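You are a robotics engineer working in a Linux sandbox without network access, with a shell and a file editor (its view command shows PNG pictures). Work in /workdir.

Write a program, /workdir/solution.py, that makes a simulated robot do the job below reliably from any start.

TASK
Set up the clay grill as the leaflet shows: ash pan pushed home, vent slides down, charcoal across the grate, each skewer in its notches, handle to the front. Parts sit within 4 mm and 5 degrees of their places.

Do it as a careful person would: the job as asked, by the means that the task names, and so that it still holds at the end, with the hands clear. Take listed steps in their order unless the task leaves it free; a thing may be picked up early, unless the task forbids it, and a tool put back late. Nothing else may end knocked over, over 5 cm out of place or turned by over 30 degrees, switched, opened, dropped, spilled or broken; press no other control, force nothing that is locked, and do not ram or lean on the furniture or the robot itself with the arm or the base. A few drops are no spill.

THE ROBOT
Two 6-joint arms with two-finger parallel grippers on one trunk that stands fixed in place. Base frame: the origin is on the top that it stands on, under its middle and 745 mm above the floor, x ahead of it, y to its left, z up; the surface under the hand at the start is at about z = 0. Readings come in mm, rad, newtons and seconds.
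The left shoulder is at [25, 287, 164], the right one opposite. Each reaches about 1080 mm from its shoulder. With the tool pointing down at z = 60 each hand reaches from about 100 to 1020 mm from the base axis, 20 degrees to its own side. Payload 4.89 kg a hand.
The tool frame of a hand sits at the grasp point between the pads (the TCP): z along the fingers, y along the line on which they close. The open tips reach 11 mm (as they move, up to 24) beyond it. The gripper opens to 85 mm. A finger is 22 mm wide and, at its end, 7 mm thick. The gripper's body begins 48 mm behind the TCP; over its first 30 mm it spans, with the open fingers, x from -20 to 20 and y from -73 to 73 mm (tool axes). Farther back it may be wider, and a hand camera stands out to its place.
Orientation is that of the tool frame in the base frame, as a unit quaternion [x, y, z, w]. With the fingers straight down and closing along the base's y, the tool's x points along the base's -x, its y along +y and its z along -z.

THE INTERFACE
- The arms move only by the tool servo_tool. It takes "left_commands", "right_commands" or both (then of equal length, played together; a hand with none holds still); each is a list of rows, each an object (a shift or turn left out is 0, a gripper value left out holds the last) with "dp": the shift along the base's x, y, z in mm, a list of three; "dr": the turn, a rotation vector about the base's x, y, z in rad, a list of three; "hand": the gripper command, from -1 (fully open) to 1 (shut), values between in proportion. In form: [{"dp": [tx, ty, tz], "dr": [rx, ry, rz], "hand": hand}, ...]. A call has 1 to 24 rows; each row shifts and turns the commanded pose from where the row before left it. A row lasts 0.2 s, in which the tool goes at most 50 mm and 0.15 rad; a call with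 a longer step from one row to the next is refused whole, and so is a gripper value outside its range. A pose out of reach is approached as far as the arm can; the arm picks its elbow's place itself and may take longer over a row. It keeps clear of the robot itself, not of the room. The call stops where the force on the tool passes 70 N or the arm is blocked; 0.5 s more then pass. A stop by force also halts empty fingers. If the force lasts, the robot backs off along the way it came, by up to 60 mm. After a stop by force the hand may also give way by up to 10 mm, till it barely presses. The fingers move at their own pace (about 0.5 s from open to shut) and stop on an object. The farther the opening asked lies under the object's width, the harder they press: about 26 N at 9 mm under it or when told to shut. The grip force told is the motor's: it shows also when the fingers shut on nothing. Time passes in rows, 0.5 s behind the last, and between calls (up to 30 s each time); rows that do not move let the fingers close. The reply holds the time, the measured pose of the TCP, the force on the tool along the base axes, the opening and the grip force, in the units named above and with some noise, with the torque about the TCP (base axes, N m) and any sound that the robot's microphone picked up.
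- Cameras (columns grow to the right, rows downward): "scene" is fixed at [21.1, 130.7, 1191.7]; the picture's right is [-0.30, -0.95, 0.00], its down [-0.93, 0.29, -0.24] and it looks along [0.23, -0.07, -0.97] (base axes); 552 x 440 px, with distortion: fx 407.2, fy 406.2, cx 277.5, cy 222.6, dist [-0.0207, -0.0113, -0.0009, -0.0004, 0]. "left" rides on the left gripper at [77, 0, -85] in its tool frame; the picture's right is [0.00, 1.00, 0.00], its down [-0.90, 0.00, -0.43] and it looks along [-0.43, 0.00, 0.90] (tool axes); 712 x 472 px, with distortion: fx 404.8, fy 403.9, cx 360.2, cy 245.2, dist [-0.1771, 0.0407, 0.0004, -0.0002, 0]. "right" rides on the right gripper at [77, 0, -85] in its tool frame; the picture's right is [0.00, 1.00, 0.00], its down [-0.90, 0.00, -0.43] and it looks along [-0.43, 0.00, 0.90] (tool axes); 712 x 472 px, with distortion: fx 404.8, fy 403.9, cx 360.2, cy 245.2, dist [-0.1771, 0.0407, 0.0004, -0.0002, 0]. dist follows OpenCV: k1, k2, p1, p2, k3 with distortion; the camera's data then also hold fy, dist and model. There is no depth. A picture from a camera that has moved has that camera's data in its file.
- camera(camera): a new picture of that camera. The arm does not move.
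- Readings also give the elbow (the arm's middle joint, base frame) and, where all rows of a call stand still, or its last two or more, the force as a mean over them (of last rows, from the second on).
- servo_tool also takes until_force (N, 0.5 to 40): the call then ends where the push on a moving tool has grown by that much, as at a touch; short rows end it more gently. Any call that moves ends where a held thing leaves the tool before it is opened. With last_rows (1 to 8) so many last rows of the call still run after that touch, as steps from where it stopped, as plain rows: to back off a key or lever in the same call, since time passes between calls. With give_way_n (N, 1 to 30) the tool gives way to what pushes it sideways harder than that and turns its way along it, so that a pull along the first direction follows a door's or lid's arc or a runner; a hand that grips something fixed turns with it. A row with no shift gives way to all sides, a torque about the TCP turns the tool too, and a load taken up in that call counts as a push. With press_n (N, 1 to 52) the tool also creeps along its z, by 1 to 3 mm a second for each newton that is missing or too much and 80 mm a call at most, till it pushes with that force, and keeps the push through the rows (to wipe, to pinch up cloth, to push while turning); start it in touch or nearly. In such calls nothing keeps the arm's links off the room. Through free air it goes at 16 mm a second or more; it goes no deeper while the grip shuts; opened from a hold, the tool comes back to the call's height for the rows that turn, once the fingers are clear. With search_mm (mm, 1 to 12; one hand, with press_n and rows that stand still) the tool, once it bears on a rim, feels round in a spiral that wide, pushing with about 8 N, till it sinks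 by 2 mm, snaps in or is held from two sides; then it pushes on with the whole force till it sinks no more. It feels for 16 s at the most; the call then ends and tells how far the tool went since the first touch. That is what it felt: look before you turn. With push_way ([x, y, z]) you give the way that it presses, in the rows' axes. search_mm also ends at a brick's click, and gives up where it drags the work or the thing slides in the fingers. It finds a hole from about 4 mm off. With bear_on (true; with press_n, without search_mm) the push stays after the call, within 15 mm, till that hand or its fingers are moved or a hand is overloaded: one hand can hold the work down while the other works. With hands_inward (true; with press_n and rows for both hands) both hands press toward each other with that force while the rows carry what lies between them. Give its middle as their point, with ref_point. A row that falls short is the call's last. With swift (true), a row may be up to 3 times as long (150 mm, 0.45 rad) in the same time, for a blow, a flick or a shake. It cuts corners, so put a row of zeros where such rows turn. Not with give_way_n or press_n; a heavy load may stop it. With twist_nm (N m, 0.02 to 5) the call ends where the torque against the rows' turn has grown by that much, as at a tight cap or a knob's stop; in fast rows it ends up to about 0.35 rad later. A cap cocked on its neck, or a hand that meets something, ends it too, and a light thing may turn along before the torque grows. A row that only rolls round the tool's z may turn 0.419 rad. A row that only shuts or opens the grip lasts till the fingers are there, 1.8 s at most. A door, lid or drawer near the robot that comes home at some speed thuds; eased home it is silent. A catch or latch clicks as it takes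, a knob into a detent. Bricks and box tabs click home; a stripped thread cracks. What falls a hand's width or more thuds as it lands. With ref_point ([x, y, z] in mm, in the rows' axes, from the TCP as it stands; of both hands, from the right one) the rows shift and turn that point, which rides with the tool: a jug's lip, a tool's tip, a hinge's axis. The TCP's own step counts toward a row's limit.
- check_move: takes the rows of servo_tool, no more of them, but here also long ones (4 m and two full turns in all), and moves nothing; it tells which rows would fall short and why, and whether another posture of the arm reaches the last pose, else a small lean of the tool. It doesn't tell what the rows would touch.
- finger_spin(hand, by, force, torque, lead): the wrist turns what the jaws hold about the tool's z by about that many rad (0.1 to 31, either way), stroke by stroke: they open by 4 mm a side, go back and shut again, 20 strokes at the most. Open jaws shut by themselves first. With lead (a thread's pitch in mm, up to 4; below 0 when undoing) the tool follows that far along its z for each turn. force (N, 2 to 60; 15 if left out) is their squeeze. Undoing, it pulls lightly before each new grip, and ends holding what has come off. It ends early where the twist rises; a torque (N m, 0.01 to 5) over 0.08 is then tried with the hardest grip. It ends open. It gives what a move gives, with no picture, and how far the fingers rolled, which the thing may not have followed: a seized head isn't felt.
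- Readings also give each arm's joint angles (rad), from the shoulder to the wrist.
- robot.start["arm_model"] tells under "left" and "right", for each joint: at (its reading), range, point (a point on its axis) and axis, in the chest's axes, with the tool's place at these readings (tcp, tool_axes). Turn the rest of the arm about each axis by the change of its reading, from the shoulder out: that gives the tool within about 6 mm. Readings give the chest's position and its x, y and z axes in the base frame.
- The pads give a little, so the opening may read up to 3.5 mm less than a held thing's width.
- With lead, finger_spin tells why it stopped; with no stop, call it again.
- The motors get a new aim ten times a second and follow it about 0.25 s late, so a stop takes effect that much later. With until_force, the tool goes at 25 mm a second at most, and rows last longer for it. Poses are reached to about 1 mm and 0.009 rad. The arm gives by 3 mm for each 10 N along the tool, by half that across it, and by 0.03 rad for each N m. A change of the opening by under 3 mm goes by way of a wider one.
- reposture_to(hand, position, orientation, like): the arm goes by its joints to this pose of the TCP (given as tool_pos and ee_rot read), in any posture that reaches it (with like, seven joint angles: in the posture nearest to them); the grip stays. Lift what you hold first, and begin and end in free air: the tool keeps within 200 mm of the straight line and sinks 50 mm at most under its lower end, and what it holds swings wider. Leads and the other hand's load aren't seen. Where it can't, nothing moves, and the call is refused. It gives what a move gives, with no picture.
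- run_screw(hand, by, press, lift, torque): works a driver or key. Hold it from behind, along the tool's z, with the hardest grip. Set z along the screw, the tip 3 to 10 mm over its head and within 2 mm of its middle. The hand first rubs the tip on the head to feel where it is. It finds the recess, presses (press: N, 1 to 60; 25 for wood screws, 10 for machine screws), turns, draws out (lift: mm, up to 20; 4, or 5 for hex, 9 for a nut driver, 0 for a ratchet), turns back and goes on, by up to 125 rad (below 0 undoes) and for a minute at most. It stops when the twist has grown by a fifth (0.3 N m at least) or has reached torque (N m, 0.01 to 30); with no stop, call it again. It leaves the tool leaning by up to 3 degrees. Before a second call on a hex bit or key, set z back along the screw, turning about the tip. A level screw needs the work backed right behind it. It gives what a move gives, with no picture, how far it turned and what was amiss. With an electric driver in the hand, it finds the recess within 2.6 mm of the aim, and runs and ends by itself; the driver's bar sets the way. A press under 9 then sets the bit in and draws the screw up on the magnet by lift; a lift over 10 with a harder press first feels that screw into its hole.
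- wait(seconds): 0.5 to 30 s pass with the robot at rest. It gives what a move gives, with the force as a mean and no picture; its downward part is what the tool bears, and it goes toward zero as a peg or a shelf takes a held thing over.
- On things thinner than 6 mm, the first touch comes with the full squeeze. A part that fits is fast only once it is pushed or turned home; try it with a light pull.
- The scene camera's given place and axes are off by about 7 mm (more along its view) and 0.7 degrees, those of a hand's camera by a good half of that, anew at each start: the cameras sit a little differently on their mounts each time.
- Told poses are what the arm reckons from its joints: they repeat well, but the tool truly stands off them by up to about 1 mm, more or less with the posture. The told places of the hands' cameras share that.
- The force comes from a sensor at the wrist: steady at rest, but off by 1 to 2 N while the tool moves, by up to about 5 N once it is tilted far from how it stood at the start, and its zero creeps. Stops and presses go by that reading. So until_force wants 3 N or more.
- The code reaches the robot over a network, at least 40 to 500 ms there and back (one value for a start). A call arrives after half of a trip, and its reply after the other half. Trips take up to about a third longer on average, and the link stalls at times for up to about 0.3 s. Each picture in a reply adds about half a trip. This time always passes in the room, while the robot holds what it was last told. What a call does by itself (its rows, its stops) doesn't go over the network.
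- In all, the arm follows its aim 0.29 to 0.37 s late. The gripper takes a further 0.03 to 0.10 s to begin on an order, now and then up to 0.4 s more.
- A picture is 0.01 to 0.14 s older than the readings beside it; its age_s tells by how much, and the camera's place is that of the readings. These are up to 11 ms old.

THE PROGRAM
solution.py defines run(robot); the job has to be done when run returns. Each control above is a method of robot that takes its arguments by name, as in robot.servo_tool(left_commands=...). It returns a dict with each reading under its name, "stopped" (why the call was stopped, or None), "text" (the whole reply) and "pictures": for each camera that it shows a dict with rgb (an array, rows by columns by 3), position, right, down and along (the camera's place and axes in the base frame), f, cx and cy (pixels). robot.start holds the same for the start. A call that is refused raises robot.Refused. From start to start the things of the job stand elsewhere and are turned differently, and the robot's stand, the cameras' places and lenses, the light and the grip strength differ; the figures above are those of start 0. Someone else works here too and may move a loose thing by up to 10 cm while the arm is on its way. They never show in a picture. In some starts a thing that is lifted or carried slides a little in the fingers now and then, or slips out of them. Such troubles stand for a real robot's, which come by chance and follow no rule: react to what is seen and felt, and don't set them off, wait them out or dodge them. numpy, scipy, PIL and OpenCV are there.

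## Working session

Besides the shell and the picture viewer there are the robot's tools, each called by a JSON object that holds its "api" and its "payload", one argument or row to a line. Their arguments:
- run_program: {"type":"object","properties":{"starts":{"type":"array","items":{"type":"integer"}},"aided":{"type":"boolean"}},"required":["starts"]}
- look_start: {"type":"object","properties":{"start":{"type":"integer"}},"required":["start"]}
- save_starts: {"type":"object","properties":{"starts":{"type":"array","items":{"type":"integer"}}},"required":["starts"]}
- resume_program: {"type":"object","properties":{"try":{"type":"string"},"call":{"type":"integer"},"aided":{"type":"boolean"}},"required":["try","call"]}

Start 0 reads:
time: 0.0
left_tool_pos: [539.0, 155.6, 307.9]
left_ee_rot: [0.001, 1.0, 0.0, -0.001]
left_wrist_force: [0.0, 0.0, 0.0]
left_ft_torque: [0.0, 0.0, 0.0]
left_finger_gap: 85.1
left_grasp_force: 0.0
left_joint angles: [0.257, 0.096, 0.0, 1.571, 1.663, 1.571, 0.255]
left_elbow: [96.9, 403.2, 587.0]
right_tool_pos: [492.9, -267.6, 337.3]
right_ee_rot: [0.001, 1.0, 0.001, -0.001]
right_wrist_force: [0.0, 0.0, 0.0]
right_ft_torque: [0.0, 0.0, 0.0]
right_finger_gap: 85.1
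right_grasp_force: 0.0
right_joint angles: [0.04, -0.126, 0.0, 1.71, 1.585, 1.569, 0.042]
right_elbow: [7.0, -414.8, 586.1]
chest position: [-0.0, -0.2, 163.9]
chest axes: [[1.0, 0.0, 0.0], [0.0, 1.0, 0.0], [0.0, 0.0, 1.0]]
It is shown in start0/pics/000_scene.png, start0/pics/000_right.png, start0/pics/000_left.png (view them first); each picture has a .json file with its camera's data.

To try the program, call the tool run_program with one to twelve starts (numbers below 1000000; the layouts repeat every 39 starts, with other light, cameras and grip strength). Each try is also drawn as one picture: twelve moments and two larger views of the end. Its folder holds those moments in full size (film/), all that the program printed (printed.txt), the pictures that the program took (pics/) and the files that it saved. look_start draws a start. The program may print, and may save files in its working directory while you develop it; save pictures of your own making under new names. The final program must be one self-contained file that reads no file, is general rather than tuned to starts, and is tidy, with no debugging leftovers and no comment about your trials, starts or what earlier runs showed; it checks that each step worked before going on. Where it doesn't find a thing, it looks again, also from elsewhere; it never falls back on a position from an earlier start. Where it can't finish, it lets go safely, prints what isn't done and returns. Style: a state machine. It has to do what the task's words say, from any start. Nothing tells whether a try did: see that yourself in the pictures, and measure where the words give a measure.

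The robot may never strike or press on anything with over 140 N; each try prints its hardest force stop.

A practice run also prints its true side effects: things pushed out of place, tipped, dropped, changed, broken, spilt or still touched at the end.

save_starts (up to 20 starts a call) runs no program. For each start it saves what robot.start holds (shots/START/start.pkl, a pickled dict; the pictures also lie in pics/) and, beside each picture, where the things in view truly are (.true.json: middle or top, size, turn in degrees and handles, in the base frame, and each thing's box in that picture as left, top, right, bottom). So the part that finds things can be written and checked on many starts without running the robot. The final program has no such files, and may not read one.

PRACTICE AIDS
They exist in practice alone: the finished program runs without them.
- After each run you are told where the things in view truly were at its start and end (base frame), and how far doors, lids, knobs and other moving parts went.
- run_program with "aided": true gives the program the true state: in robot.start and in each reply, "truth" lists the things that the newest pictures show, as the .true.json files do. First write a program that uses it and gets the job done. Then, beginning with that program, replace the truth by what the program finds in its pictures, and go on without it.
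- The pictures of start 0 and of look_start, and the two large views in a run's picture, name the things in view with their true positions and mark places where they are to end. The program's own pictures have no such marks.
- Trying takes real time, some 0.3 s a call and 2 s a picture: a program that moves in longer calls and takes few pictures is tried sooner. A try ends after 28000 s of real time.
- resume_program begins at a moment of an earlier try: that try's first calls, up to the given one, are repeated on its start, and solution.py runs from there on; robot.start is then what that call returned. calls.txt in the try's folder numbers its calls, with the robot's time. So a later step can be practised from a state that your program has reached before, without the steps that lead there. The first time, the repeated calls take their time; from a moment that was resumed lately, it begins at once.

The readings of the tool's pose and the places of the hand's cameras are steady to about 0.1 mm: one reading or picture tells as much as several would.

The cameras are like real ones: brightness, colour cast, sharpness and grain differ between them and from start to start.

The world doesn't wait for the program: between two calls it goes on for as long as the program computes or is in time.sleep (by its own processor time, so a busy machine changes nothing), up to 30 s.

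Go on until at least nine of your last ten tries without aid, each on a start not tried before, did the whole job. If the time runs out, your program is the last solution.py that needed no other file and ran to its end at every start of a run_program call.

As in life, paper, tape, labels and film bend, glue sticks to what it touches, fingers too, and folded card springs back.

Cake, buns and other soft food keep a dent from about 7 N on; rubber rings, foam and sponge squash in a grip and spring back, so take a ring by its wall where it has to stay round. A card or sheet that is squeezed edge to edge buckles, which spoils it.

```bash
cd /workdir; ls -laR . | head -50; cat start0/pics/*.json; nproc; python3 -c "import cv2, numpy, scipy; print(cv2.__version__, numpy.__version__, scipy.__version__)"
```

```text
.:
total 16
drwxr-xr-x  4 agent agent 4096 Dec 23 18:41 .
drwxr-xr-x 22 root  root  4096 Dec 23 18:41 ..
drwxr-xr-x  2 agent agent 4096 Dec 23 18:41 pics
drwxr-xr-x  3 agent agent 4096 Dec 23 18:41 start0

./pics:
total 8
drwxr-xr-x 2 agent agent 4096 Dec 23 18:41 .
drwxr-xr-x 4 agent agent 4096 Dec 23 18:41 ..

./start0:
total 12
drwxr-xr-x 3 agent agent 4096 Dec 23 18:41 .
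drwxr-xr-x 4 agent agent 4096 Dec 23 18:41 ..
drwxr-xr-x 2 agent agent 4096 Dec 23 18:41 pics

./start0/pics:
total 1204
drwxr-xr-x 2 agent agent   4096 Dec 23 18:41 .
drwxr-xr-x 3 agent agent   4096 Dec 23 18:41 ..
-rw-r--r-- 1 agent agent    271 Jan  1  1970 000_left.json
-rw-r--r-- 1 agent agent 450751 Jan  1  1970 000_left.png
-rw-r--r-- 1 agent agent    270 Jan  1  1970 000_right.json
-rw-r--r-- 1 agent agent 387385 Jan  1  1970 000_right.png
-rw-r--r-- 1 agent agent    275 Jan  1  1970 000_scene.json
-rw-r--r-- 1 agent agent 364670 Jan  1  1970 000_scene.png
{"position": [463.4, 155.2, 392.2], "right": [0.001, 1.0, 0.0002], "down": [0.9036, -0.0011, 0.4283], "along": [0.4283, -0.0003, -0.9036], "f": 404.8, "cx": 360.2, "cy": 245.2, "fy": 403.9, "dist": [-0.1771, 0.0407, 0.0004, -0.0002, 0], "model": "radial", "age_s": 0.039}{"position": [416.4, -267.8, 422.1], "right": [0.0001, 1.0, 0.0027], "down": [0.9033, -0.0012, 0.429], "along": [0.429, 0.0024, -0.9033], "f": 404.8, "cx": 360.2, "cy": 245.2, "fy": 403.9, "dist": [-0.1771, 0.0407, 0.0004, -0.0002, 0], "model": "radial", "age_s": 0.047}{"position": [21.1, 130.7, 1191.7], "right": [-0.297, -0.9549, 0.0], "down": [-0.9261, 0.2881, -0.2437], "along": [0.2327, -0.0724, -0.9699], "f": 407.2, "cx": 277.5, "cy": 222.6, "fy": 406.2, "dist": [-0.0207, -0.0113, -0.0009, -0.0004, 0], "model": "radial", "age_s": 0.05}2
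4.12.0 2.3.5 1.16.1
```

View /workdir/start0/pics/000_scene.png

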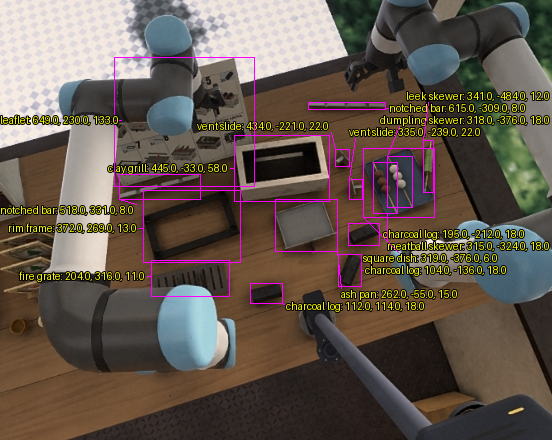

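View /workdir/start0/pics/000_left.png

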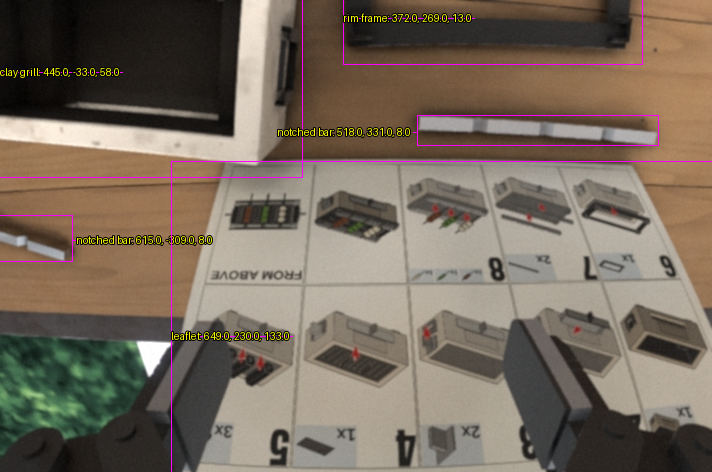

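View /workdir/start0/pics/000_right.png

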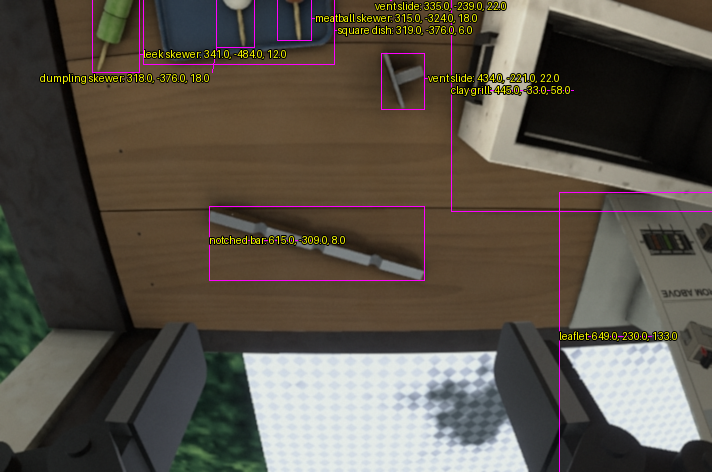

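{"api": "save_starts", "payload": {
  "starts": [0,1,2,3,4,5,6,7,8,9,10,11,12,13,14,15,16,17,18,19]
}}

```text
shots/0: start.pkl, pics/000_scene.true.json, pics/000_right.true.json, pics/000_left.true.json
shots/1: start.pkl, pics/000_scene.true.json, pics/000_right.true.json, pics/000_left.true.json
shots/2: start.pkl, pics/000_scene.true.json, pics/000_right.true.json, pics/000_left.true.json
shots/3: start.pkl, pics/000_scene.true.json, pics/000_right.true.json, pics/000_left.true.json
shots/4: start.pkl, pics/000_scene.true.json, pics/000_right.true.json, pics/000_left.true.json
shots/5: start.pkl, pics/000_scene.true.json, pics/000_right.true.json, pics/000_left.true.json
shots/6: start.pkl, pics/000_scene.true.json, pics/000_right.true.json, pics/000_left.true.json
shots/7: start.pkl, pics/000_scene.true.json, pics/000_right.true.json, pics/000_left.true.json
shots/8: start.pkl, pics/000_scene.true.json, pics/000_right.true.json, pics/000_left.true.json
shots/9: start.pkl, pics/000_scene.true.json, pics/000_right.true.json, pics/000_left.true.json
shots/10: start.pkl, pics/000_scene.true.json, pics/000_right.true.json, pics/000_left.true.json
shots/11: start.pkl, pics/000_scene.true.json, pics/000_right.true.json, pics/000_left.true.json
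shots/12: start.pkl, pics/000_scene.true.json, pics/000_right.true.json, pics/000_left.true.json
shots/13: start.pkl, pics/000_scene.true.json, pics/000_right.true.json, pics/000_left.true.json
shots/14: start.pkl, pics/000_scene.true.json, pics/000_right.true.json, pics/000_left.true.json
shots/15: start.pkl, pics/000_scene.true.json, pics/000_right.true.json, pics/000_left.true.json
shots/16: start.pkl, pics/000_scene.true.json, pics/000_right.true.json, pics/000_left.true.json
shots/17: start.pkl, pics/000_scene.true.json, pics/000_right.true.json, pics/000_left.true.json
shots/18: start.pkl, pics/000_scene.true.json, pics/000_right.true.json, pics/000_left.true.json
shots/19: start.pkl, pics/000_scene.true.json, pics/000_right.true.json, pics/000_left.true.json
```

{"api": "look_start", "payload": {
  "start": 1
}}

```text
time: 0.0
left_tool_pos: [532.4, 177.0, 370.3]
left_ee_rot: [0.0, 1.0, 0.0, 0.0]
left_wrist_force: [0.0, 0.0, 0.0]
left_ft_torque: [0.0, 0.0, 0.0]
left_finger_gap: 85.3
left_grasp_force: 0.0
left_joint angles: [0.22, 0.054, 0.0, 1.456, 1.51, 1.571, 0.22]
left_elbow: [81.0, 407.9, 588.0]
right_tool_pos: [614.6, -337.3, 358.0]
right_ee_rot: [0.0, 1.0, 0.0, 0.0]
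right_wrist_force: [0.0, 0.0, 0.0]
right_ft_torque: [0.0, 0.0, 0.0]
right_finger_gap: 85.3
right_grasp_force: 0.0
right_joint angles: [-0.094, 0.124, 0.0, 1.41, 1.534, 1.571, -0.094]
right_elbow: [112.9, -418.0, 586.0]
chest position: [-0.0, -0.0, 164.0]
chest axes: [[1.0, 0.0004, 0.0], [-0.0004, 1.0, 0.0], [0.0, 0.0, 1.0]]
pictures: runs/002_start1/pics/000_scene.png, runs/002_start1/pics/000_right.png, runs/002_start1/pics/000_left.png
```

```bash
cd /workdir; ls shots/0 shots/0/pics; python3 -m json.tool shots/0/pics/000_scene.true.json | tr -d ' \n' | sed 's/},{/},\n{/g'; echo; python3 -c "
import pickle
d=pickle.load(open('shots/0/start.pkl','rb'))
for k,v in d.items():
    if k=='pictures': print(k,{c:list(p.keys()) for c,p in v.items()})
    else: print(k,v)
"
```

```text
shots/0:
pics
start.pkl

shots/0/pics:
000_left.json
000_left.png
000_left.true.json
000_right.json
000_right.png
000_right.true.json
000_scene.json
000_scene.png
000_scene.true.json
{"time_s":0.0,"things":[{"name":"claygrill","centre":[445.0,-33.0,58.0],"size":[266.0,135.0,115.0],"yaw":81.0,"tilt":0,"foot_top_z":[0.0,115.0],"box":[234,135,329,201]},
{"name":"ashpan","centre":[262.0,-55.0,15.0],"size":[160.0,144.0,30.0],"yaw":-90.0,"tilt":0,"foot_top_z":[0.0,30.0],"box":[275,199,337,251]},
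{"name":"firegrate","centre":[204.0,316.0,11.0],"size":[210.0,96.0,22.0],"yaw":-94.0,"tilt":0,"foot_top_z":[0.0,22.0],"box":[151,260,229,296]},
{"name":"charcoallog","centre":[112.0,114.0,18.0],"size":[41.0,84.0,36.0],"yaw":-3.0,"tilt":0,"foot_top_z":[0.0,36.0],"box":[250,283,282,303]},
{"name":"charcoallog","centre":[104.0,-136.0,18.0],"size":[41.0,84.0,36.0],"yaw":-131.0,"tilt":0,"foot_top_z":[0.0,36.0],"box":[338,254,361,286]},
{"name":"charcoallog","centre":[195.0,-212.0,18.0],"size":[41.0,84.0,36.0],"yaw":-174.0,"tilt":0,"foot_top_z":[0.0,36.0],"box":[348,223,379,245]},
{"name":"ventslide","centre":[335.0,-239.0,22.0],"size":[30.0,50.0,44.0],"yaw":-97.0,"tilt":0,"foot_top_z":[0.0,44.0],"box":[349,179,362,199]},
{"name":"ventslide","centre":[434.0,-221.0,22.0],"size":[30.0,50.0,44.0],"yaw":110.0,"tilt":0,"foot_top_z":[0.0,44.0],"box":[335,149,349,166]},
{"name":"rimframe","centre":[372.0,269.0,13.0],"size":[258.0,143.0,25.0],"yaw":92.0,"tilt":0,"foot_top_z":[0.0,25.0],"box":[143,190,240,262]},
{"name":"notchedbar","centre":[518.0,331.0,8.0],"size":[246.0,12.0,16.0],"yaw":-91.0,"tilt":0,"foot_top_z":[0.0,16.0],"box":[119,174,200,199]},
{"name":"notchedbar","centre":[615.0,-309.0,8.0],"size":[246.0,12.0,16.0],"yaw":-108.0,"tilt":0,"foot_top_z":[0.0,16.0],"box":[308,102,385,109]},
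{"name":"dumplingskewer","centre":[318.0,-376.0,18.0],"size":[26.0,177.0,26.0],"yaw":-86.0,"tilt":0,"foot_top_z":[5.0,31.0],"box":[387,156,412,207]},
{"name":"leekskewer","centre":[341.0,-484.0,12.0],"size":[22.0,177.0,22.0],"yaw":-119.0,"tilt":1,"foot_top_z":[-1.0,24.0],"box":[423,140,433,192]},
{"name":"meatballskewer","centre":[315.0,-324.0,18.0],"size":[26.0,177.0,26.0],"yaw":-86.0,"tilt":0,"foot_top_z":[5.0,31.0],"box":[373,162,397,213]},
{"name":"leaflet","centre":[649.0,230.0,133.0],"size":[420.0,193.0,265.0],"yaw":-90.0,"tilt":0,"foot_top_z":[0.0,265.0],"box":[114,57,254,186]},
{"name":"squaredish","centre":[319.0,-376.0,6.0],"size":[165.0,185.0,11.0],"yaw":-86.0,"tilt":0,"foot_top_z":[0.0,11.0],"box":[363,148,434,217]}]}
stopped None
text time: 0.0
left_tool_pos: [539.0, 155.6, 307.9]
left_ee_rot: [0.001, 1.0, 0.0, -0.001]
left_wrist_force: [0.0, 0.0, 0.0]
left_ft_torque: [0.0, 0.0, 0.0]
left_finger_gap: 85.1
left_grasp_force: 0.0
left_joint angles: [0.257, 0.096, 0.0, 1.571, 1.663, 1.571, 0.255]
left_elbow: [96.9, 403.2, 587.0]
right_tool_pos: [492.9, -267.6, 337.3]
right_ee_rot: [0.001, 1.0, 0.001, -0.001]
right_wrist_force: [0.0, 0.0, 0.0]
right_ft_torque: [0.0, 0.0, 0.0]
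right_finger_gap: 85.1
right_grasp_force: 0.0
right_joint angles: [0.04, -0.126, 0.0, 1.71, 1.585, 1.569, 0.042]
right_elbow: [7.0, -414.8, 586.1]
chest position: [-0.0, -0.2, 163.9]
chest axes: [[1.0, 0.0, 0.0], [0.0, 1.0, 0.0], [0.0, 0.0, 1.0]]
time 0.0
left_tool_pos [539.0, 155.6, 307.9]
left_ee_rot [0.001, 1.0, 0.0, -0.001]
left_wrist_force [0.0, 0.0, 0.0]
left_ft_torque [0.0, 0.0, 0.0]
left_finger_gap 85.1
left_grasp_force 0.0
left_joint angles [0.257, 0.096, 0.0, 1.571, 1.663, 1.571, 0.255]
left_elbow [96.9, 403.2, 587.0]
right_tool_pos [492.9, -267.6, 337.3]
right_ee_rot [0.001, 1.0, 0.001, -0.001]
right_wrist_force [0.0, 0.0, 0.0]
right_ft_torque [0.0, 0.0, 0.0]
right_finger_gap 85.1
right_grasp_force 0.0
right_joint angles [0.04, -0.126, 0.0, 1.71, 1.585, 1.569, 0.042]
right_elbow [7.0, -414.8, 586.1]
chest position [-0.0, -0.2, 163.9]
chest axes [[1.0, 0.0, 0.0], [0.0, 1.0, 0.0], [0.0, 0.0, 1.0]]
pictures {'scene': ['position', 'right', 'down', 'along', 'f', 'cx', 'cy', 'fy', 'dist', 'model', 'age_s', 'rgb'], 'right': ['position', 'right', 'down', 'along', 'f', 'cx', 'cy', 'fy', 'dist', 'model', 'age_s', 'rgb'], 'left': ['position', 'right', 'down', 'along', 'f', 'cx', 'cy', 'fy', 'dist', 'model', 'age_s', 'rgb']}
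arm_model {'left': {'at': [0.25674, 0.09529, 0.0, 1.57045, 1.664, 1.57062, 0.25534], 'range': [[-2.96706, 2.96706], [-1.65806, 1.95477], [0.0, 0.0], [0.03491, 2.86234], [-1.15192, 4.76475], [-2.96706, 2.96706], [-3.05433, 3.05433]], 'point': [[60.0, 420.0, 0.0], [24.9, 286.5, 0.0], [24.9, 286.5, 0.0], [97.3, 403.0, 423.1], [474.7, 303.8, 386.0], [442.5, 181.0, 386.0], [539.1, 155.6, 285.9]], 'axis': [[0.0, 0.0, -1.0], [0.254, 0.9672, 0.0], [0.0, 0.0, 0.0], [0.254, 0.9672, 0.0], [-0.254, -0.9672, 0.0], [0.9672, -0.254, -0.0015], [0.0015, -0.0002, 1.0]], 'slides': [False, False, False, False, False, False, False], 'tcp': [538.8, 155.7, 143.8], 'tool_axes': [[-1.0, 0.0015, 0.0015], [0.0015, 1.0, 0.0002], [-0.0015, 0.0002, -1.0]]}, 'right': {'at': [0.04067, -0.12514, 0.0, 1.7113, 1.58528, 1.56835, 0.04189], 'range': [[-2.96706, 2.96706], [-1.65806, 1.95477], [0.0, 0.0], [0.03491, 2.86234], [-1.15192, 4.76475], [-2.96706, 2.96706], [-3.05433, 3.05433]], 'point': [[60.0, -420.0, 0.0], [54.4, -282.1, 0.0], [54.4, -282.1, 0.0], [6.7, -415.2, 421.7], [398.3, -399.2, 415.7], [393.2, -272.3, 415.7], [493.0, -268.0, 315.6]], 'axis': [[0.0, 0.0, 1.0], [-0.0407, 0.9992, 0.0], [0.0, 0.0, 0.0], [-0.0407, 0.9992, 0.0], [0.0407, -0.9992, 0.0], [-0.9992, -0.0407, 0.0008], [-0.0009, 0.0025, -1.0]], 'slides': [False, False, False, False, False, False, False], 'tcp': [492.9, -267.6, 173.6], 'tool_axes': [[-1.0, 0.0011, 0.0009], [0.0011, 1.0, 0.0025], [-0.0009, 0.0025, -1.0]]}}
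```

View /workdir/runs/002_start1/pics/000_scene.png

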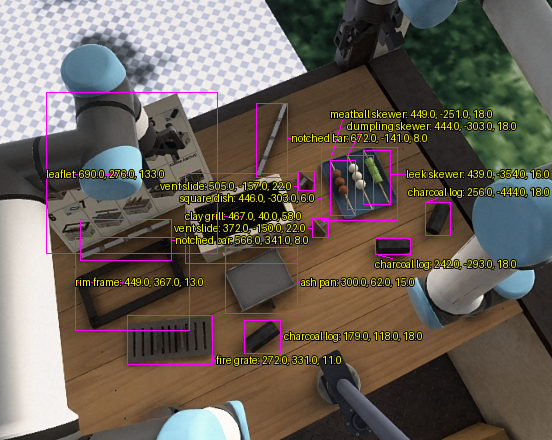

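{"api": "save_starts", "payload": {
  "starts": [20,21,22,23,24,25,26,27,28,29,30,31,32,33,34,35,36,37,38]
}}

```text
shots/20: start.pkl, pics/000_scene.true.json, pics/000_right.true.json, pics/000_left.true.json
shots/21: start.pkl, pics/000_scene.true.json, pics/000_right.true.json, pics/000_left.true.json
shots/22: start.pkl, pics/000_scene.true.json, pics/000_right.true.json, pics/000_left.true.json
shots/23: start.pkl, pics/000_scene.true.json, pics/000_right.true.json, pics/000_left.true.json
shots/24: start.pkl, pics/000_scene.true.json, pics/000_right.true.json, pics/000_left.true.json
shots/25: start.pkl, pics/000_scene.true.json, pics/000_right.true.json, pics/000_left.true.json
shots/26: start.pkl, pics/000_scene.true.json, pics/000_right.true.json, pics/000_left.true.json
shots/27: start.pkl, pics/000_scene.true.json, pics/000_right.true.json, pics/000_left.true.json
shots/28: start.pkl, pics/000_scene.true.json, pics/000_right.true.json, pics/000_left.true.json
shots/29: start.pkl, pics/000_scene.true.json, pics/000_right.true.json, pics/000_left.true.json
shots/30: start.pkl, pics/000_scene.true.json, pics/000_right.true.json, pics/000_left.true.json
shots/31: start.pkl, pics/000_scene.true.json, pics/000_right.true.json, pics/000_left.true.json
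shots/32: start.pkl, pics/000_scene.true.json, pics/000_right.true.json, pics/000_left.true.json
shots/33: start.pkl, pics/000_scene.true.json, pics/000_right.true.json, pics/000_left.true.json
shots/34: start.pkl, pics/000_scene.true.json, pics/000_right.true.json, pics/000_left.true.json
shots/35: start.pkl, pics/000_scene.true.json, pics/000_right.true.json, pics/000_left.true.json
shots/36: start.pkl, pics/000_scene.true.json, pics/000_right.true.json, pics/000_left.true.json
shots/37: start.pkl, pics/000_scene.true.json, pics/000_right.true.json, pics/000_left.true.json
shots/38: start.pkl, pics/000_scene.true.json, pics/000_right.true.json, pics/000_left.true.json
```

```bash
cd /workdir; mkdir -p dev; cat > dev/lay.py <<'E'
import json,glob,collections,pickle
import numpy as np
rows=collections.defaultdict(list)
for s in range(39):
    seen={}
    for c in ['scene','left','right']:
        for t in json.load(open(f'shots/{s}/pics/000_{c}.true.json'))['things']:
            seen[(t['name'],tuple(t['centre']))]=t
    for t in seen.values(): rows[t['name']].append((s,t['centre'],t['yaw'],t['size'],t['tilt'],t['foot_top_z']))
for k,v in rows.items():
    print(k,len(v), collections.Counter(tuple(x[3]) for x in v))
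    print('   ',' | '.join(f"{x[0]}:{x[1][0]:.0f},{x[1][1]:.0f},{x[1][2]:.0f} y{x[2]:.0f}" for x in v))
E
python3 dev/lay.py
```

```text
clay grill 39 Counter({(266.0, 135.0, 115.0): 39})
    0:445,-33,58 y81 | 1:467,40,58 y-95 | 2:466,23,58 y-97 | 3:445,-158,58 y-87 | 4:460,30,58 y-87 | 5:477,42,58 y-90 | 6:410,-70,58 y-90 | 7:448,25,58 y-90 | 8:457,32,58 y-91 | 9:463,-75,58 y-92 | 10:490,5,58 y-97 | 11:460,30,58 y-90 | 12:485,50,58 y-88 | 13:475,33,58 y-93 | 14:442,-261,58 y-88 | 15:419,96,58 y-90 | 16:497,-58,58 y-86 | 17:460,30,58 y-90 | 18:503,34,58 y-96 | 19:479,33,58 y71 | 20:484,49,58 y-87 | 21:487,45,58 y-96 | 22:416,87,58 y-91 | 23:452,-38,58 y-92 | 24:463,69,58 y-89 | 25:504,28,58 y-93 | 26:460,-69,58 y-88 | 27:469,43,58 y-82 | 28:484,82,58 y-83 | 29:480,-286,58 y-89 | 30:458,-91,58 y-89 | 31:455,23,58 y-87 | 32:460,-70,58 y-90 | 33:473,37,58 y-88 | 34:475,-260,58 y-92 | 35:450,14,58 y-92 | 36:489,32,58 y-93 | 37:450,19,58 y-88 | 38:470,-285,58 y90
ash pan 39 Counter({(160.0, 144.0, 30.0): 39})
    0:262,-55,15 y-90 | 1:300,62,15 y-89 | 2:278,35,15 y-93 | 3:236,-131,15 y17 | 4:275,78,15 y-80 | 5:303,18,15 y-176 | 6:220,-19,15 y84 | 7:260,48,15 y-62 | 8:265,53,15 y-101 | 9:251,-63,15 y-70 | 10:300,61,15 y-93 | 11:271,80,15 y161 | 12:279,20,15 y91 | 13:270,49,15 y-84 | 14:253,-249,15 y-110 | 15:243,118,15 y-84 | 16:273,-42,15 y-94 | 17:248,64,15 y74 | 18:268,47,15 y-107 | 19:261,6,15 y-93 | 20:280,83,15 y72 | 21:294,30,15 y-101 | 22:230,74,15 y-91 | 23:282,-3,15 y-94 | 24:265,128,15 y-109 | 25:304,22,15 y-118 | 26:269,-39,15 y-19 | 27:267,19,15 y-85 | 28:258,122,15 y-59 | 29:273,-270,15 y-104 | 30:277,-57,15 y-91 | 31:265,22,15 y-91 | 32:246,-47,15 y77 | 33:288,24,15 y-14 | 34:251,-240,15 y-67 | 35:252,64,15 y-82 | 36:290,103,15 y136 | 37:239,123,15 y170 | 38:266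,-208,15 y-62
fire grate 39 Counter({(210.0, 96.0, 22.0): 39})
    0:204,316,11 y-94 | 1:272,331,11 y-109 | 2:253,283,11 y-118 | 3:179,98,11 y-111 | 4:213,316,11 y-118 | 5:283,392,11 y102 | 6:155,223,11 y-112 | 7:209,284,11 y99 | 8:213,296,11 y-110 | 9:205,207,11 y-57 | 10:266,280,11 y-77 | 11:195,327,11 y-88 | 12:284,379,11 y-92 | 13:218,288,11 y-116 | 14:183,13,11 y-77 | 15:245,368,11 y-94 | 16:232,292,11 y76 | 17:235,323,11 y-68 | 18:215,311,11 y-85 | 19:209,259,11 y-118 | 20:221,321,11 y-106 | 21:241,253,11 y-109 | 22:212,429,11 y-97 | 23:269,384,11 y80 | 24:267,363,11 y-87 | 25:275,256,11 y-105 | 26:180,201,11 y-115 | 27:182,242,11 y-106 | 28:258,397,11 y-65 | 29:256,-44,11 y-102 | 30:152,155,11 y-104 | 31:169,262,11 y-79 | 32:183,232,11 y-70 | 33:274,318,11 y-105 | 34:248,34,11 y-70 | 35:184,288,11 y-96 | 36:241,353,11 y-80 | 37:209,335,11 y94 | 38:188,46,11 y-64
charcoal log 108 Counter({(41.0, 84.0, 36.0): 108})
    0:112,114,18 y-3 | 0:104,-136,18 y-131 | 0:195,-212,18 y-174 | 1:242,-293,18 y156 | 1:179,118,18 y-170 | 1:256,-444,18 y36 | 2:241,-413,18 y-29 | 2:230,-139,18 y-177 | 3:264,-442,18 y14 | 3:217,-331,18 y-41 | 4:122,-106,18 y65 | 4:297,-88,18 y-84 | 4:207,-254,18 y72 | 5:283,-177,18 y39 | 5:195,-290,18 y112 | 5:277,-405,18 y79 | 6:187,-215,18 y-18 | 7:192,-144,18 y-97 | 7:301,-162,18 y97 | 7:203,-273,18 y53 | 8:235,-151,18 y58 | 8:201,-307,18 y-84 | 9:279,-266,18 y-20 | 9:156,-257,18 y-55 | 9:203,-402,18 y54 | 10:266,-85,18 y-104 | 10:280,-166,18 y-80 | 10:260,-285,18 y-155 | 11:222,-113,18 y70 | 11:265,-262,18 y119 | 11:195,-381,18 y150 | 12:57,-154,18 y-25 | 12:191,-132,18 y-50 | 12:184,-252,18 y-127 | 13:291,-102,18 y-24 | 13:362,-264,18 y-118 | 13:238,-369,18 y106 | 14:267,-413,18 y-111 | 14:179,-537,18 y98 | 14:327,-595,18 y154 | 15:256,-13,18 y-91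 | 15:150,-62,18 y167 | 15:197,-166,18 y129 | 16:180,-181,18 y119 | 16:171,-266,18 y-100 | 16:197,-363,18 y-90 | 17:228,-132,18 y-178 | 17:343,-392,18 y134 | 17:107,-206,18 y-134 | 18:349,-111,18 y-56 | 18:90,-59,18 y17 | 18:245,-339,18 y171 | 19:222,-183,18 y-61 | 19:65,-232,18 y-38 | 20:239,-197,18 y18 | 20:109,-294,18 y-135 | 20:403,-459,18 y174 | 21:223,-347,18 y74 | 22:193,238,18 y-129 | 22:48,-207,18 y-175 | 22:126,-143,18 y2 | 23:279,-145,18 y-57 | 23:169,-221,18 y173 | 23:263,-389,18 y-84 | 24:230,-58,18 y-108 | 24:172,-147,18 y120 | 24:175,-327,18 y-94 | 25:240,-133,18 y-89 | 25:475,-460,18 y105 | 25:258,-418,18 y169 | 26:293,-224,18 y13 | 26:207,-387,18 y39 | 26:204,-273,18 y138 | 27:306,-128,18 y-3 | 27:226,-201,18 y-145 | 27:202,-343,18 y-56 | 28:133,-66,18 y-163 | 28:220,-195,18 y-103 | 28:257,-50,18 y69 | 29:242,-431,18 y-157 | 29:124,-540,18 y134 | 29:204,-678,18 y-89 | 30:257,-216,18 y94 | 30:266,-321,18 y-124 | 30:243,-527,18 y69 | 31:306,-123,18 y99 | 31:170,-186,18 y-102 | 31:273,-405,18 y-57 | 32:284,-548,18 y0 | 32:658,-141,18 y145 | 32:250,-327,18 y123 | 33:274,-112,18 y-85 | 33:274,-211,18 y154 | 33:298,-333,18 y134 | 34:216,-405,18 y-8 | 34:161,-550,18 y-171 | 34:153,-675,18 y50 | 35:157,-147,18 y98 | 35:284,-104,18 y-97 | 35:265,-438,18 y-34 | 36:574,-166,18 y88 | 36:308,-83,18 y8 | 36:271,-312,18 y-33 | 37:296,-43,18 y146 | 37:131,-126,18 y173 | 38:200,-682,18 y64 | 38:292,-595,18 y-91 | 38:255,-497,18 y21
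vent slide 78 Counter({(30.0, 50.0, 44.0): 78})
    0:335,-239,22 y-97 | 0:434,-221,22 y110 | 1:372,-150,22 y-76 | 1:505,-157,22 y116 | 2:343,-201,22 y-104 | 2:447,-148,22 y88 | 3:315,-283,22 y-85 | 3:485,-360,22 y108 | 4:317,-193,22 y-95 | 4:470,-188,22 y113 | 5:387,-151,22 y-122 | 5:550,-133,22 y179 | 6:331,-265,22 y-54 | 6:434,-266,22 y87 | 7:385,-174,22 y164 | 7:517,-159,22 y82 | 8:337,-123,22 y-51 | 8:417,-144,22 y-179 | 9:358,-268,22 y3 | 9:489,-246,22 y77 | 10:380,-184,22 y174 | 10:477,-177,22 y76 | 11:331,-123,22 y-69 | 11:459,-172,22 y152 | 12:299,-114,22 y128 | 12:397,-183,22 y-165 | 13:372,-140,22 y-101 | 13:539,-183,22 y-155 | 14:341,-496,22 y-125 | 14:432,-461,22 y114 | 15:325,-142,22 y-94 | 15:487,-116,22 y100 | 16:277,-232,22 y-66 | 16:527,-278,22 y-5 | 17:381,-186,22 y-75 | 17:455,-160,22 y-146 | 18:252,-93,22 y-99 | 18:442,-172,22 y103 | 19:383,-155,22 y-89 | 19:514,-160,22 y108 | 20:380,-131,22 y128 | 20:505,-165,22 y80 | 21:374,-144,22 y-77 | 21:488,-195,22 y85 | 22:258,-81,22 y28 | 22:445,-124,22 y-58 | 23:327,-231,22 y-57 | 23:434,-215,22 y107 | 24:328,-145,22 y-110 | 24:333,-70,22 y81 | 25:346,-143,22 y-161 | 25:488,-191,22 y112 | 26:369,-251,22 y-94 | 26:500,-273,22 y64 | 27:369,-207,22 y-87 | 27:476,-141,22 y76 | 28:389,-138,22 y-90 | 28:359,-48,22 y93 | 29:330,-447,22 y-60 | 29:432,-477,22 y117 | 30:358,-269,22 y-104 | 30:500,-275,22 y90 | 31:323,-191,22 y-111 | 31:458,-170,22 y179 | 32:358,-274,22 y-107 | 32:475,-306,22 y95 | 33:362,-160,22 y-115 | 33:551,-142,22 y-153 | 34:382,-484,22 y-81 | 34:453,-450,22 y-140 | 35:275,-181,22 y-58 | 35:436,-167,22 y115 | 36:289,-178,22 y-88 | 36:387,-166,22 y109 | 37:280,-172,22 y-71 | 37:473,-165,22 y104 | 38:315,-383,22 y-104 | 38:432,-480,22 y96
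rim frame 39 Counter({(258.0, 143.0, 25.0): 39})
    0:372,269,13 y92 | 1:449,367,13 y91 | 2:437,353,13 y-89 | 3:368,167,13 y-87 | 4:458,378,13 y-90 | 5:444,331,13 y-91 | 6:353,231,13 y-91 | 7:418,367,13 y-75 | 8:442,351,13 y-101 | 9:395,208,13 y-89 | 10:434,347,13 y90 | 11:391,450,13 y-108 | 12:429,339,13 y-92 | 13:420,348,13 y-101 | 14:375,50,13 y-83 | 15:402,423,13 y-87 | 16:427,254,13 y-93 | 17:432,350,13 y-100 | 18:399,327,13 y-84 | 19:422,343,13 y-95 | 20:437,360,13 y-82 | 21:438,340,13 y-91 | 22:384,418,13 y-95 | 23:436,301,13 y-90 | 24:441,423,13 y-83 | 25:446,324,13 y-91 | 26:433,237,13 y-78 | 27:448,363,13 y-94 | 28:445,392,13 y-86 | 29:425,62,13 y-91 | 30:327,217,13 y-93 | 31:416,349,13 y-114 | 32:393,246,13 y-71 | 33:440,356,13 y-92 | 34:439,49,13 y-92 | 35:445,300,13 y-94 | 36:419,365,13 y-98 | 37:449,323,13 y-91 | 38:416,70,13 y-103
notched bar 78 Counter({(246.0, 12.0, 16.0): 78})
    0:518,331,8 y-91 | 0:615,-309,8 y-108 | 1:566,341,8 y-91 | 1:672,-141,8 y136 | 2:561,311,8 y-91 | 2:645,-186,8 y-175 | 3:522,151,8 y-88 | 3:670,-415,8 y-128 | 4:557,330,8 y-90 | 4:606,-159,8 y-68 | 5:557,330,8 y-90 | 5:610,-131,8 y-91 | 6:480,285,8 y-99 | 6:557,-200,8 y104 | 7:554,353,8 y-89 | 7:677,-218,8 y-50 | 8:563,326,8 y-88 | 8:645,-237,8 y100 | 9:561,137,8 y-89 | 9:628,-211,8 y78 | 10:553,322,8 y-99 | 10:655,-338,8 y-61 | 11:568,260,8 y84 | 11:605,-108,8 y-114 | 12:543,349,8 y-96 | 12:615,-206,8 y79 | 13:552,326,8 y-85 | 13:681,-77,8 y126 | 14:500,68,8 y-86 | 14:620,-393,8 y-70 | 15:507,380,8 y-90 | 15:610,-102,8 y69 | 16:554,260,8 y-101 | 16:660,-302,8 y60 | 17:573,366,8 y-85 | 17:651,-130,8 y144 | 18:564,356,8 y-84 | 18:720,-314,8 y101 | 19:565,369,8 y-97 | 19:664,-206,8 y-110 | 20:573,350,8 y-89 | 20:697,-165,8 y88 | 21:551,359,8 y-82 | 21:650,-302,8 y105 | 22:503,370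,8 y-89 | 22:698,-184,8 y88 | 23:568,255,8 y-86 | 23:635,-165,8 y-110 | 24:556,355,8 y-91 | 24:599,-73,8 y72 | 25:563,338,8 y-85 | 25:653,-276,8 y-39 | 26:555,309,8 y92 | 26:630,-197,8 y-95 | 27:561,379,8 y-92 | 27:683,-229,8 y43 | 28:562,373,8 y-88 | 28:671,-143,8 y-62 | 29:551,143,8 y90 | 29:666,-385,8 y-73 | 30:454,248,8 y-97 | 30:655,-353,8 y-120 | 31:557,330,8 y-90 | 31:611,-218,8 y61 | 32:560,78,8 y-91 | 32:670,-348,8 y-107 | 33:552,320,8 y-86 | 33:654,-74,8 y94 | 34:541,39,8 y-93 | 34:586,-466,8 y97 | 35:557,330,8 y-90 | 35:564,-114,8 y-91 | 36:548,372,8 y-94 | 36:718,-108,8 y-110 | 37:552,325,8 y-93 | 37:647,-134,8 y98 | 38:546,-10,8 y-87 | 38:611,-609,8 y81
dumpling skewer 39 Counter({(26.0, 177.0, 26.0): 39})
    0:318,-376,18 y-86 | 1:444,-303,18 y-95 | 2:461,-336,18 y-102 | 3:428,-547,18 y-72 | 4:413,-349,18 y-72 | 5:443,-330,18 y-85 | 6:439,-440,18 y-101 | 7:425,-315,18 y-90 | 8:425,-305,18 y-91 | 9:427,-434,18 y-92 | 10:444,-314,18 y-91 | 11:425,-315,18 y-90 | 12:374,-350,18 y-77 | 13:546,-339,18 y-91 | 14:495,-629,18 y-94 | 15:395,-308,18 y-86 | 16:440,-451,18 y-88 | 17:534,-352,18 y-104 | 18:468,-354,18 y76 | 19:425,-315,18 y-90 | 20:425,-315,18 y-90 | 21:464,-358,18 y-88 | 22:365,-264,18 y-88 | 23:426,-365,18 y-90 | 24:396,-305,18 y-62 | 25:426,-315,18 y-90 | 26:433,-423,18 y-90 | 27:410,-336,18 y-84 | 28:452,-263,18 y-89 | 29:422,-609,18 y-85 | 30:442,-431,18 y-109 | 31:425,-315,18 y-90 | 32:453,-463,18 y-98 | 33:476,-313,18 y-83 | 34:424,-657,18 y-85 | 35:439,-304,18 y-90 | 36:485,-353,18 y-99 | 37:386,-315,18 y-102 | 38:450,-604,18 y-88
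leek skewer 39 Counter({(22.0, 177.0, 22.0): 39})
    0:341,-484,12 y-119 | 1:439,-354,16 y-95 | 2:463,-444,12 y129 | 3:444,-596,16 y-72 | 4:429,-398,16 y-72 | 5:447,-381,16 y-85 | 6:429,-491,16 y-101 | 7:425,-367,16 y-90 | 8:424,-357,16 y-91 | 9:424,-486,16 y-92 | 10:460,-446,11 y113 | 11:425,-367,16 y-90 | 12:386,-401,16 y-77 | 13:530,-404,16 y-88 | 14:491,-681,16 y-94 | 15:399,-360,16 y-86 | 16:443,-503,16 y-88 | 17:521,-402,16 y-104 | 18:437,-399,16 y-104 | 19:529,-468,11 y85 | 20:425,-367,16 y-90 | 21:466,-410,16 y-88 | 22:370,-395,11 y56 | 23:441,-498,11 y42 | 24:415,-363,16 y-72 | 25:440,-368,16 y-96 | 26:434,-475,16 y-90 | 27:415,-387,16 y-84 | 28:473,-385,12 y157 | 29:438,-712,12 y-134 | 30:425,-481,16 y-109 | 31:441,-440,11 y106 | 32:445,-514,16 y-98 | 33:483,-365,16 y-83 | 34:429,-709,16 y-85 | 35:394,-451,11 y2 | 36:476,-404,16 y-99 | 37:373,-422,12 y109 | 38:425,-768,11 y-60
meatball skewer 39 Counter({(26.0, 177.0, 26.0): 39})
    0:315,-324,18 y-86 | 1:449,-251,18 y-95 | 2:472,-286,18 y-102 | 3:412,-497,18 y-72 | 4:397,-299,18 y-72 | 5:439,-278,18 y-85 | 6:449,-389,18 y-101 | 7:425,-263,18 y-90 | 8:426,-253,18 y-91 | 9:429,-382,18 y-92 | 10:445,-262,18 y-91 | 11:425,-263,18 y-90 | 12:397,-279,18 y116 | 13:548,-287,18 y-91 | 14:498,-577,18 y-94 | 15:392,-256,18 y-86 | 16:438,-399,18 y-88 | 17:547,-301,18 y-104 | 18:462,-298,18 y-104 | 19:425,-263,18 y-90 | 20:425,-263,18 y-90 | 21:461,-306,18 y-88 | 22:363,-212,18 y-88 | 23:426,-313,18 y-90 | 24:372,-259,18 y-62 | 25:426,-263,18 y-90 | 26:433,-371,18 y-90 | 27:404,-284,18 y-84 | 28:451,-211,18 y-89 | 29:417,-557,18 y-85 | 30:459,-382,18 y-109 | 31:425,-263,18 y-90 | 32:460,-411,18 y-98 | 33:470,-261,18 y-83 | 34:420,-606,18 y-85 | 35:438,-252,18 y-90 | 36:493,-302,18 y-99 | 37:397,-264,18 y-102 | 38:448,-552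,18 y-88
leaflet 38 Counter({(420.0, 193.0, 265.0): 38})
    0:649,230,133 y-90 | 1:690,276,133 y-89 | 2:694,302,133 y-89 | 3:691,53,133 y-88 | 4:683,242,133 y-92 | 5:683,258,133 y-92 | 6:638,200,133 y-91 | 7:691,314,133 y-92 | 8:692,311,133 y-92 | 9:688,147,133 y-89 | 10:691,273,133 y-90 | 11:699,280,133 y-90 | 12:678,242,133 y-90 | 13:692,281,133 y-92 | 14:676,-14,133 y-90 | 15:642,327,133 y-90 | 16:697,108,133 y-90 | 17:699,282,133 y-90 | 18:699,280,133 y-90 | 19:699,280,133 y-90 | 20:699,280,133 y-90 | 21:688,255,133 y-90 | 22:626,286,133 y-90 | 23:696,250,133 y-89 | 24:691,343,133 y-91 | 25:699,280,133 y-90 | 26:692,174,133 y-90 | 27:695,336,133 y-91 | 28:691,318,133 y-91 | 29:699,-20,133 y-90 | 30:681,165,133 y-90 | 31:687,306,133 y-92 | 33:695,294,133 y-90 | 34:692,8,133 y-92 | 35:675,253,133 y-90 | 36:679,290,133 y-89 | 37:687,303,133 y-92 | 38:690,7,133 y-92
square dish 37 Counter({(165.0, 185.0, 11.0): 37})
    0:319,-376,6 y-86 | 1:446,-303,6 y-95 | 2:462,-337,6 y-102 | 3:429,-546,6 y-72 | 4:415,-348,6 y-72 | 5:444,-330,6 y-85 | 6:440,-440,6 y-101 | 7:427,-315,6 y-90 | 8:426,-305,6 y-91 | 9:428,-434,6 y-92 | 10:446,-314,6 y-91 | 11:427,-315,6 y-90 | 12:376,-350,6 y-77 | 13:548,-339,6 y-91 | 14:496,-629,6 y-94 | 15:397,-308,6 y-86 | 16:442,-451,6 y-88 | 17:535,-352,6 y-104 | 18:451,-349,6 y-104 | 19:427,-315,6 y-90 | 20:427,-315,6 y-90 | 21:465,-358,6 y-88 | 22:366,-264,6 y-88 | 23:427,-365,6 y-90 | 24:398,-304,6 y-62 | 25:427,-315,6 y-90 | 26:435,-423,6 y-90 | 27:411,-335,6 y-84 | 28:453,-263,6 y-89 | 30:443,-432,6 y-109 | 31:427,-315,6 y-90 | 32:454,-463,6 y-98 | 33:478,-313,6 y-83 | 35:440,-304,6 y-90 | 36:486,-353,6 y-99 | 37:387,-315,6 y-102 | 38:451,-604,6 y-88
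```

```bash
cd /workdir; cat > dev/mont.py <<'E'
import pickle,cv2,numpy as np,sys
ims=[]
for s in map(int,sys.argv[2:]):
    d=pickle.load(open(f'shots/{s}/start.pkl','rb'))
    im=d['pictures']['scene']['rgb'][:,:,::-1].copy()
    cv2.putText(im,str(s),(5,20),0,0.7,(0,255,255),2)
    ims.append(im)
while len(ims)%3: ims.append(ims[0]*0)
cv2.imwrite(sys.argv[1],np.vstack([np.hstack(ims[i:i+3]) for i in range(0,len(ims),3)]))
E
python3 dev/mont.py dev/m1.png 0 2 3 5 12 14 19 22 38
python3 - <<'E'
import pickle
for s in range(39):
    d=pickle.load(open(f'/workdir/shots/{s}/start.pkl','rb'))
    p=d['pictures']
    print(s,d['left_tool_pos'],d['right_tool_pos'],p['scene']['position'],p['scene']['rgb'].shape,p['scene']['f'],p['left']['rgb'].shape,p['left']['f'],p['right']['f'],d['chest position'], d['left_joint angles'][5],d['right_joint angles'][5])
E
```

```text
0 [539.0, 155.6, 307.9] [492.9, -267.6, 337.3] [  21.1  130.7 1191.7] (440, 552, 3) 407.2 (472, 712, 3) 404.8 404.8 [-0.0, -0.2, 163.9] 1.571 1.569
1 [532.4, 177.0, 370.3] [614.6, -337.3, 358.0] [  94.4  107.3 1128.1] (440, 552, 3) 428.4 (472, 712, 3) 404.8 404.8 [-0.0, -0.0, 164.0] 1.571 1.571
2 [556.4, 67.0, 380.0] [479.5, -407.3, 356.2] [ 137.5  525.2 1020.2] (440, 552, 3) 382.8 (472, 712, 3) 404.8 404.8 [0.0, -0.1, 163.9] 1.571 1.573
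3 [472.9, -44.4, 387.3] [402.1, -474.7, 307.6] [-191.7  924.6 1423.3] (440, 552, 3) 580.9 (472, 712, 3) 404.8 404.8 [-0.1, -0.1, 164.0] 1.569 1.573
4 [463.0, 105.4, 385.1] [603.2, -319.6, 352.1] [-41.5 843.8 720.3] (440, 552, 3) 445.2 (472, 712, 3) 404.8 404.8 [0.0, -0.1, 164.0] 1.571 1.566
5 [536.4, 165.0, 304.6] [588.8, -385.2, 326.6] [ -5.2 758.6 740.5] (440, 552, 3) 469.7 (472, 712, 3) 404.8 404.8 [0.2, 0.0, 163.9] 1.571 1.573
6 [560.6, -16.2, 348.5] [531.2, -493.0, 305.9] [ -69.3  -10.4 1146.8] (440, 552, 3) 513.6 (472, 712, 3) 404.8 404.8 [0.1, 0.0, 164.0] 1.571 1.573
7 [652.3, 262.3, 301.0] [616.8, -354.3, 299.5] [  14.3   -4.2 1180.1] (440, 552, 3) 422.1 (472, 712, 3) 404.8 404.8 [-0.1, -0.1, 163.9] 1.571 1.571
8 [548.5, 117.8, 346.7] [620.7, -334.6, 296.4] [ -25.7  -30.  1151.3] (440, 552, 3) 494.8 (472, 712, 3) 404.8 404.8 [0.0, -0.0, 164.1] 1.571 1.571
9 [559.5, 36.7, 352.6] [560.6, -474.4, 303.9] [ 147.6  -30.9 1128. ] (440, 552, 3) 439.6 (472, 712, 3) 404.8 404.8 [0.0, 0.0, 164.0] 1.571 1.571
10 [538.1, 159.6, 315.4] [621.8, -371.5, 313.5] [   7.5  149.1 1165.7] (440, 552, 3) 521.5 (472, 712, 3) 404.8 404.8 [0.0, 0.2, 164.1] 1.571 1.573
11 [625.4, 189.4, 296.9] [653.8, -282.4, 297.6] [ 111.9   61.  1170.9] (440, 552, 3) 417.5 (472, 712, 3) 404.8 404.8 [0.2, 0.0, 164.0] 1.571 1.571
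12 [543.5, 139.2, 337.9] [479.5, -291.5, 379.5] [-114.3  -86.7 1163.2] (440, 552, 3) 400.6 (472, 712, 3) 404.8 404.8 [-0.1, 0.1, 164.2] 1.571 1.571
13 [622.6, 170.4, 286.0] [495.1, -265.1, 380.3] [ 100.3   -9.9 1134.2] (440, 552, 3) 512.3 (472, 712, 3) 404.8 404.8 [-0.1, 0.0, 163.9] 1.571 1.569
14 [558.6, -56.3, 320.2] [405.0, -452.4, 368.2] [ 5.6400e+01 -8.0000e-01  1.1054e+03] (440, 552, 3) 485.6 (472, 712, 3) 404.8 404.8 [0.1, 0.3, 164.2] 1.571 1.571
15 [516.6, 219.0, 386.7] [592.8, -299.1, 356.1] [  52.6   20.4 1126.7] (440, 552, 3) 469.5 (472, 712, 3) 404.8 404.8 [0.1, -0.0, 164.0] 1.571 1.571
16 [472.4, 51.1, 389.1] [450.4, -335.5, 386.7] [ 32.3 833.2 578.2] (440, 552, 3) 510.5 (472, 712, 3) 404.8 404.8 [-0.1, -0.0, 164.1] 1.571 1.571
17 [532.7, 176.4, 294.5] [467.3, -310.5, 377.0] [  67.  -229.5 1117.9] (440, 552, 3) 487.8 (472, 712, 3) 404.8 404.8 [0.1, -0.0, 164.1] 1.571 1.569
18 [606.2, 263.6, 299.2] [502.9, -248.5, 363.7] [ -499.5 -1049.9  1377.4] (440, 552, 3) 580.9 (472, 712, 3) 404.8 404.8 [-0.0, -0.0, 164.1] 1.571 1.571
19 [537.1, 162.1, 368.7] [635.7, -412.4, 289.5] [ -13.1 -183.6 1158.6] (440, 552, 3) 440.3 (472, 712, 3) 404.8 404.8 [0.1, -0.1, 164.1] 1.571 1.571
20 [539.0, 155.7, 382.0] [517.0, -217.0, 361.5] [101.1 823.5 709.8] (440, 552, 3) 441.4 (472, 712, 3) 404.8 404.8 [0.1, -0.1, 164.0] 1.571 1.571
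21 [558.5, 245.2, 311.4] [576.9, -329.3, 352.6] [-124.   778.7 1297.8] (440, 552, 3) 580.9 (472, 712, 3) 404.8 404.8 [-0.0, -0.1, 163.9] 1.566 1.571
22 [487.8, 364.1, 336.5] [537.1, -162.2, 361.8] [ -54.9  -73.7 1120.9] (440, 552, 3) 496.7 (472, 712, 3) 404.8 404.8 [-0.0, -0.1, 164.0] 1.571 1.571
23 [545.8, 131.4, 344.8] [537.2, -400.1, 363.5] [  41.9   98.8 1173.5] (440, 552, 3) 558.1 (472, 712, 3) 404.8 404.8 [-0.1, 0.1, 164.0] 1.571 1.573
24 [531.8, 178.1, 319.4] [488.8, -275.9, 328.5] [129.5 899.9 728.2] (440, 552, 3) 463.1 (472, 712, 3) 404.8 404.8 [-0.1, 0.1, 164.1] 1.571 1.571
25 [537.3, 161.1, 365.2] [602.6, -382.0, 292.3] [  14.6  -46.2 1128. ] (440, 552, 3) 505.8 (472, 712, 3) 404.8 404.8 [-0.1, -0.1, 163.8] 1.571 1.573
26 [554.4, 83.8, 368.7] [591.9, -477.3, 350.2] [  43.2   85.3 1129.5] (440, 552, 3) 462.3 (472, 712, 3) 404.8 404.8 [-0.1, -0.1, 164.0] 1.569 1.569
27 [516.6, 218.0, 382.3] [570.2, -265.0, 330.3] [173.6 831.4 757.4] (440, 552, 3) 473.5 (472, 712, 3) 404.8 404.8 [0.2, 0.0, 164.1] 1.571 1.571
28 [536.7, 163.9, 339.1] [623.6, -333.0, 289.8] [  11.6   11.9 1172.9] (440, 552, 3) 447.2 (472, 712, 3) 404.8 404.8 [0.2, -0.1, 164.0] 1.569 1.571
29 [386.6, -41.4, 301.8] [208.0, -917.0, 363.7] [  49.8 -626.6 1213. ] (440, 552, 3) 484.7 (472, 712, 3) 404.8 404.8 [0.0, -0.1, 163.9] 1.571 1.571
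30 [474.3, -15.9, 386.1] [426.2, -364.8, 386.4] [188.1 706.  756.9] (440, 552, 3) 457.6 (472, 712, 3) 404.8 404.8 [0.1, -0.0, 164.1] 1.571 1.571
31 [531.4, 181.4, 305.9] [500.7, -253.8, 321.5] [136.3 804.9 743.1] (440, 552, 3) 492.2 (472, 712, 3) 404.8 404.8 [0.1, -0.1, 164.1] 1.571 1.571
32 [380.8, -75.4, 376.1] [487.4, -639.4, 314.9] [-160.2  910.4 1532.4] (440, 552, 3) 580.9 (472, 712, 3) 404.8 404.8 [0.1, 0.1, 164.0] 1.571 1.571
33 [566.7, 232.7, 315.3] [515.2, -223.1, 347.9] [ 115.6   42.9 1143. ] (440, 552, 3) 539.0 (472, 712, 3) 404.8 404.8 [-0.0, -0.0, 163.9] 1.571 1.571
34 [382.7, -65.4, 310.1] [207.8, -917.6, 387.6] [159.1 684.5 380.4] (440, 552, 3) 460.7 (472, 712, 3) 404.8 404.8 [-0.0, 0.1, 164.1] 1.571 1.571
35 [468.6, 76.1, 392.1] [555.3, -289.0, 319.7] [ -51.2 -117.5 1219.4] (440, 552, 3) 498.0 (472, 712, 3) 404.8 404.8 [-0.0, 0.1, 164.1] 1.571 1.571
36 [465.2, 93.1, 363.8] [584.2, -357.6, 307.8] [-161.9 1040.1  846.7] (440, 552, 3) 580.9 (472, 712, 3) 404.8 404.8 [0.1, 0.2, 164.0] 1.571 1.571
37 [541.9, 144.9, 373.7] [506.8, -331.7, 314.7] [ 33.2 759.  744.4] (440, 552, 3) 557.5 (472, 712, 3) 404.8 404.8 [0.2, -0.0, 164.1] 1.571 1.571
38 [386.3, -41.8, 336.2] [430.3, -471.7, 380.4] [113.3 490.4 837.9] (440, 552, 3) 437.5 (472, 712, 3) 404.8 404.8 [0.1, 0.1, 163.8] 1.571 1.571
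```

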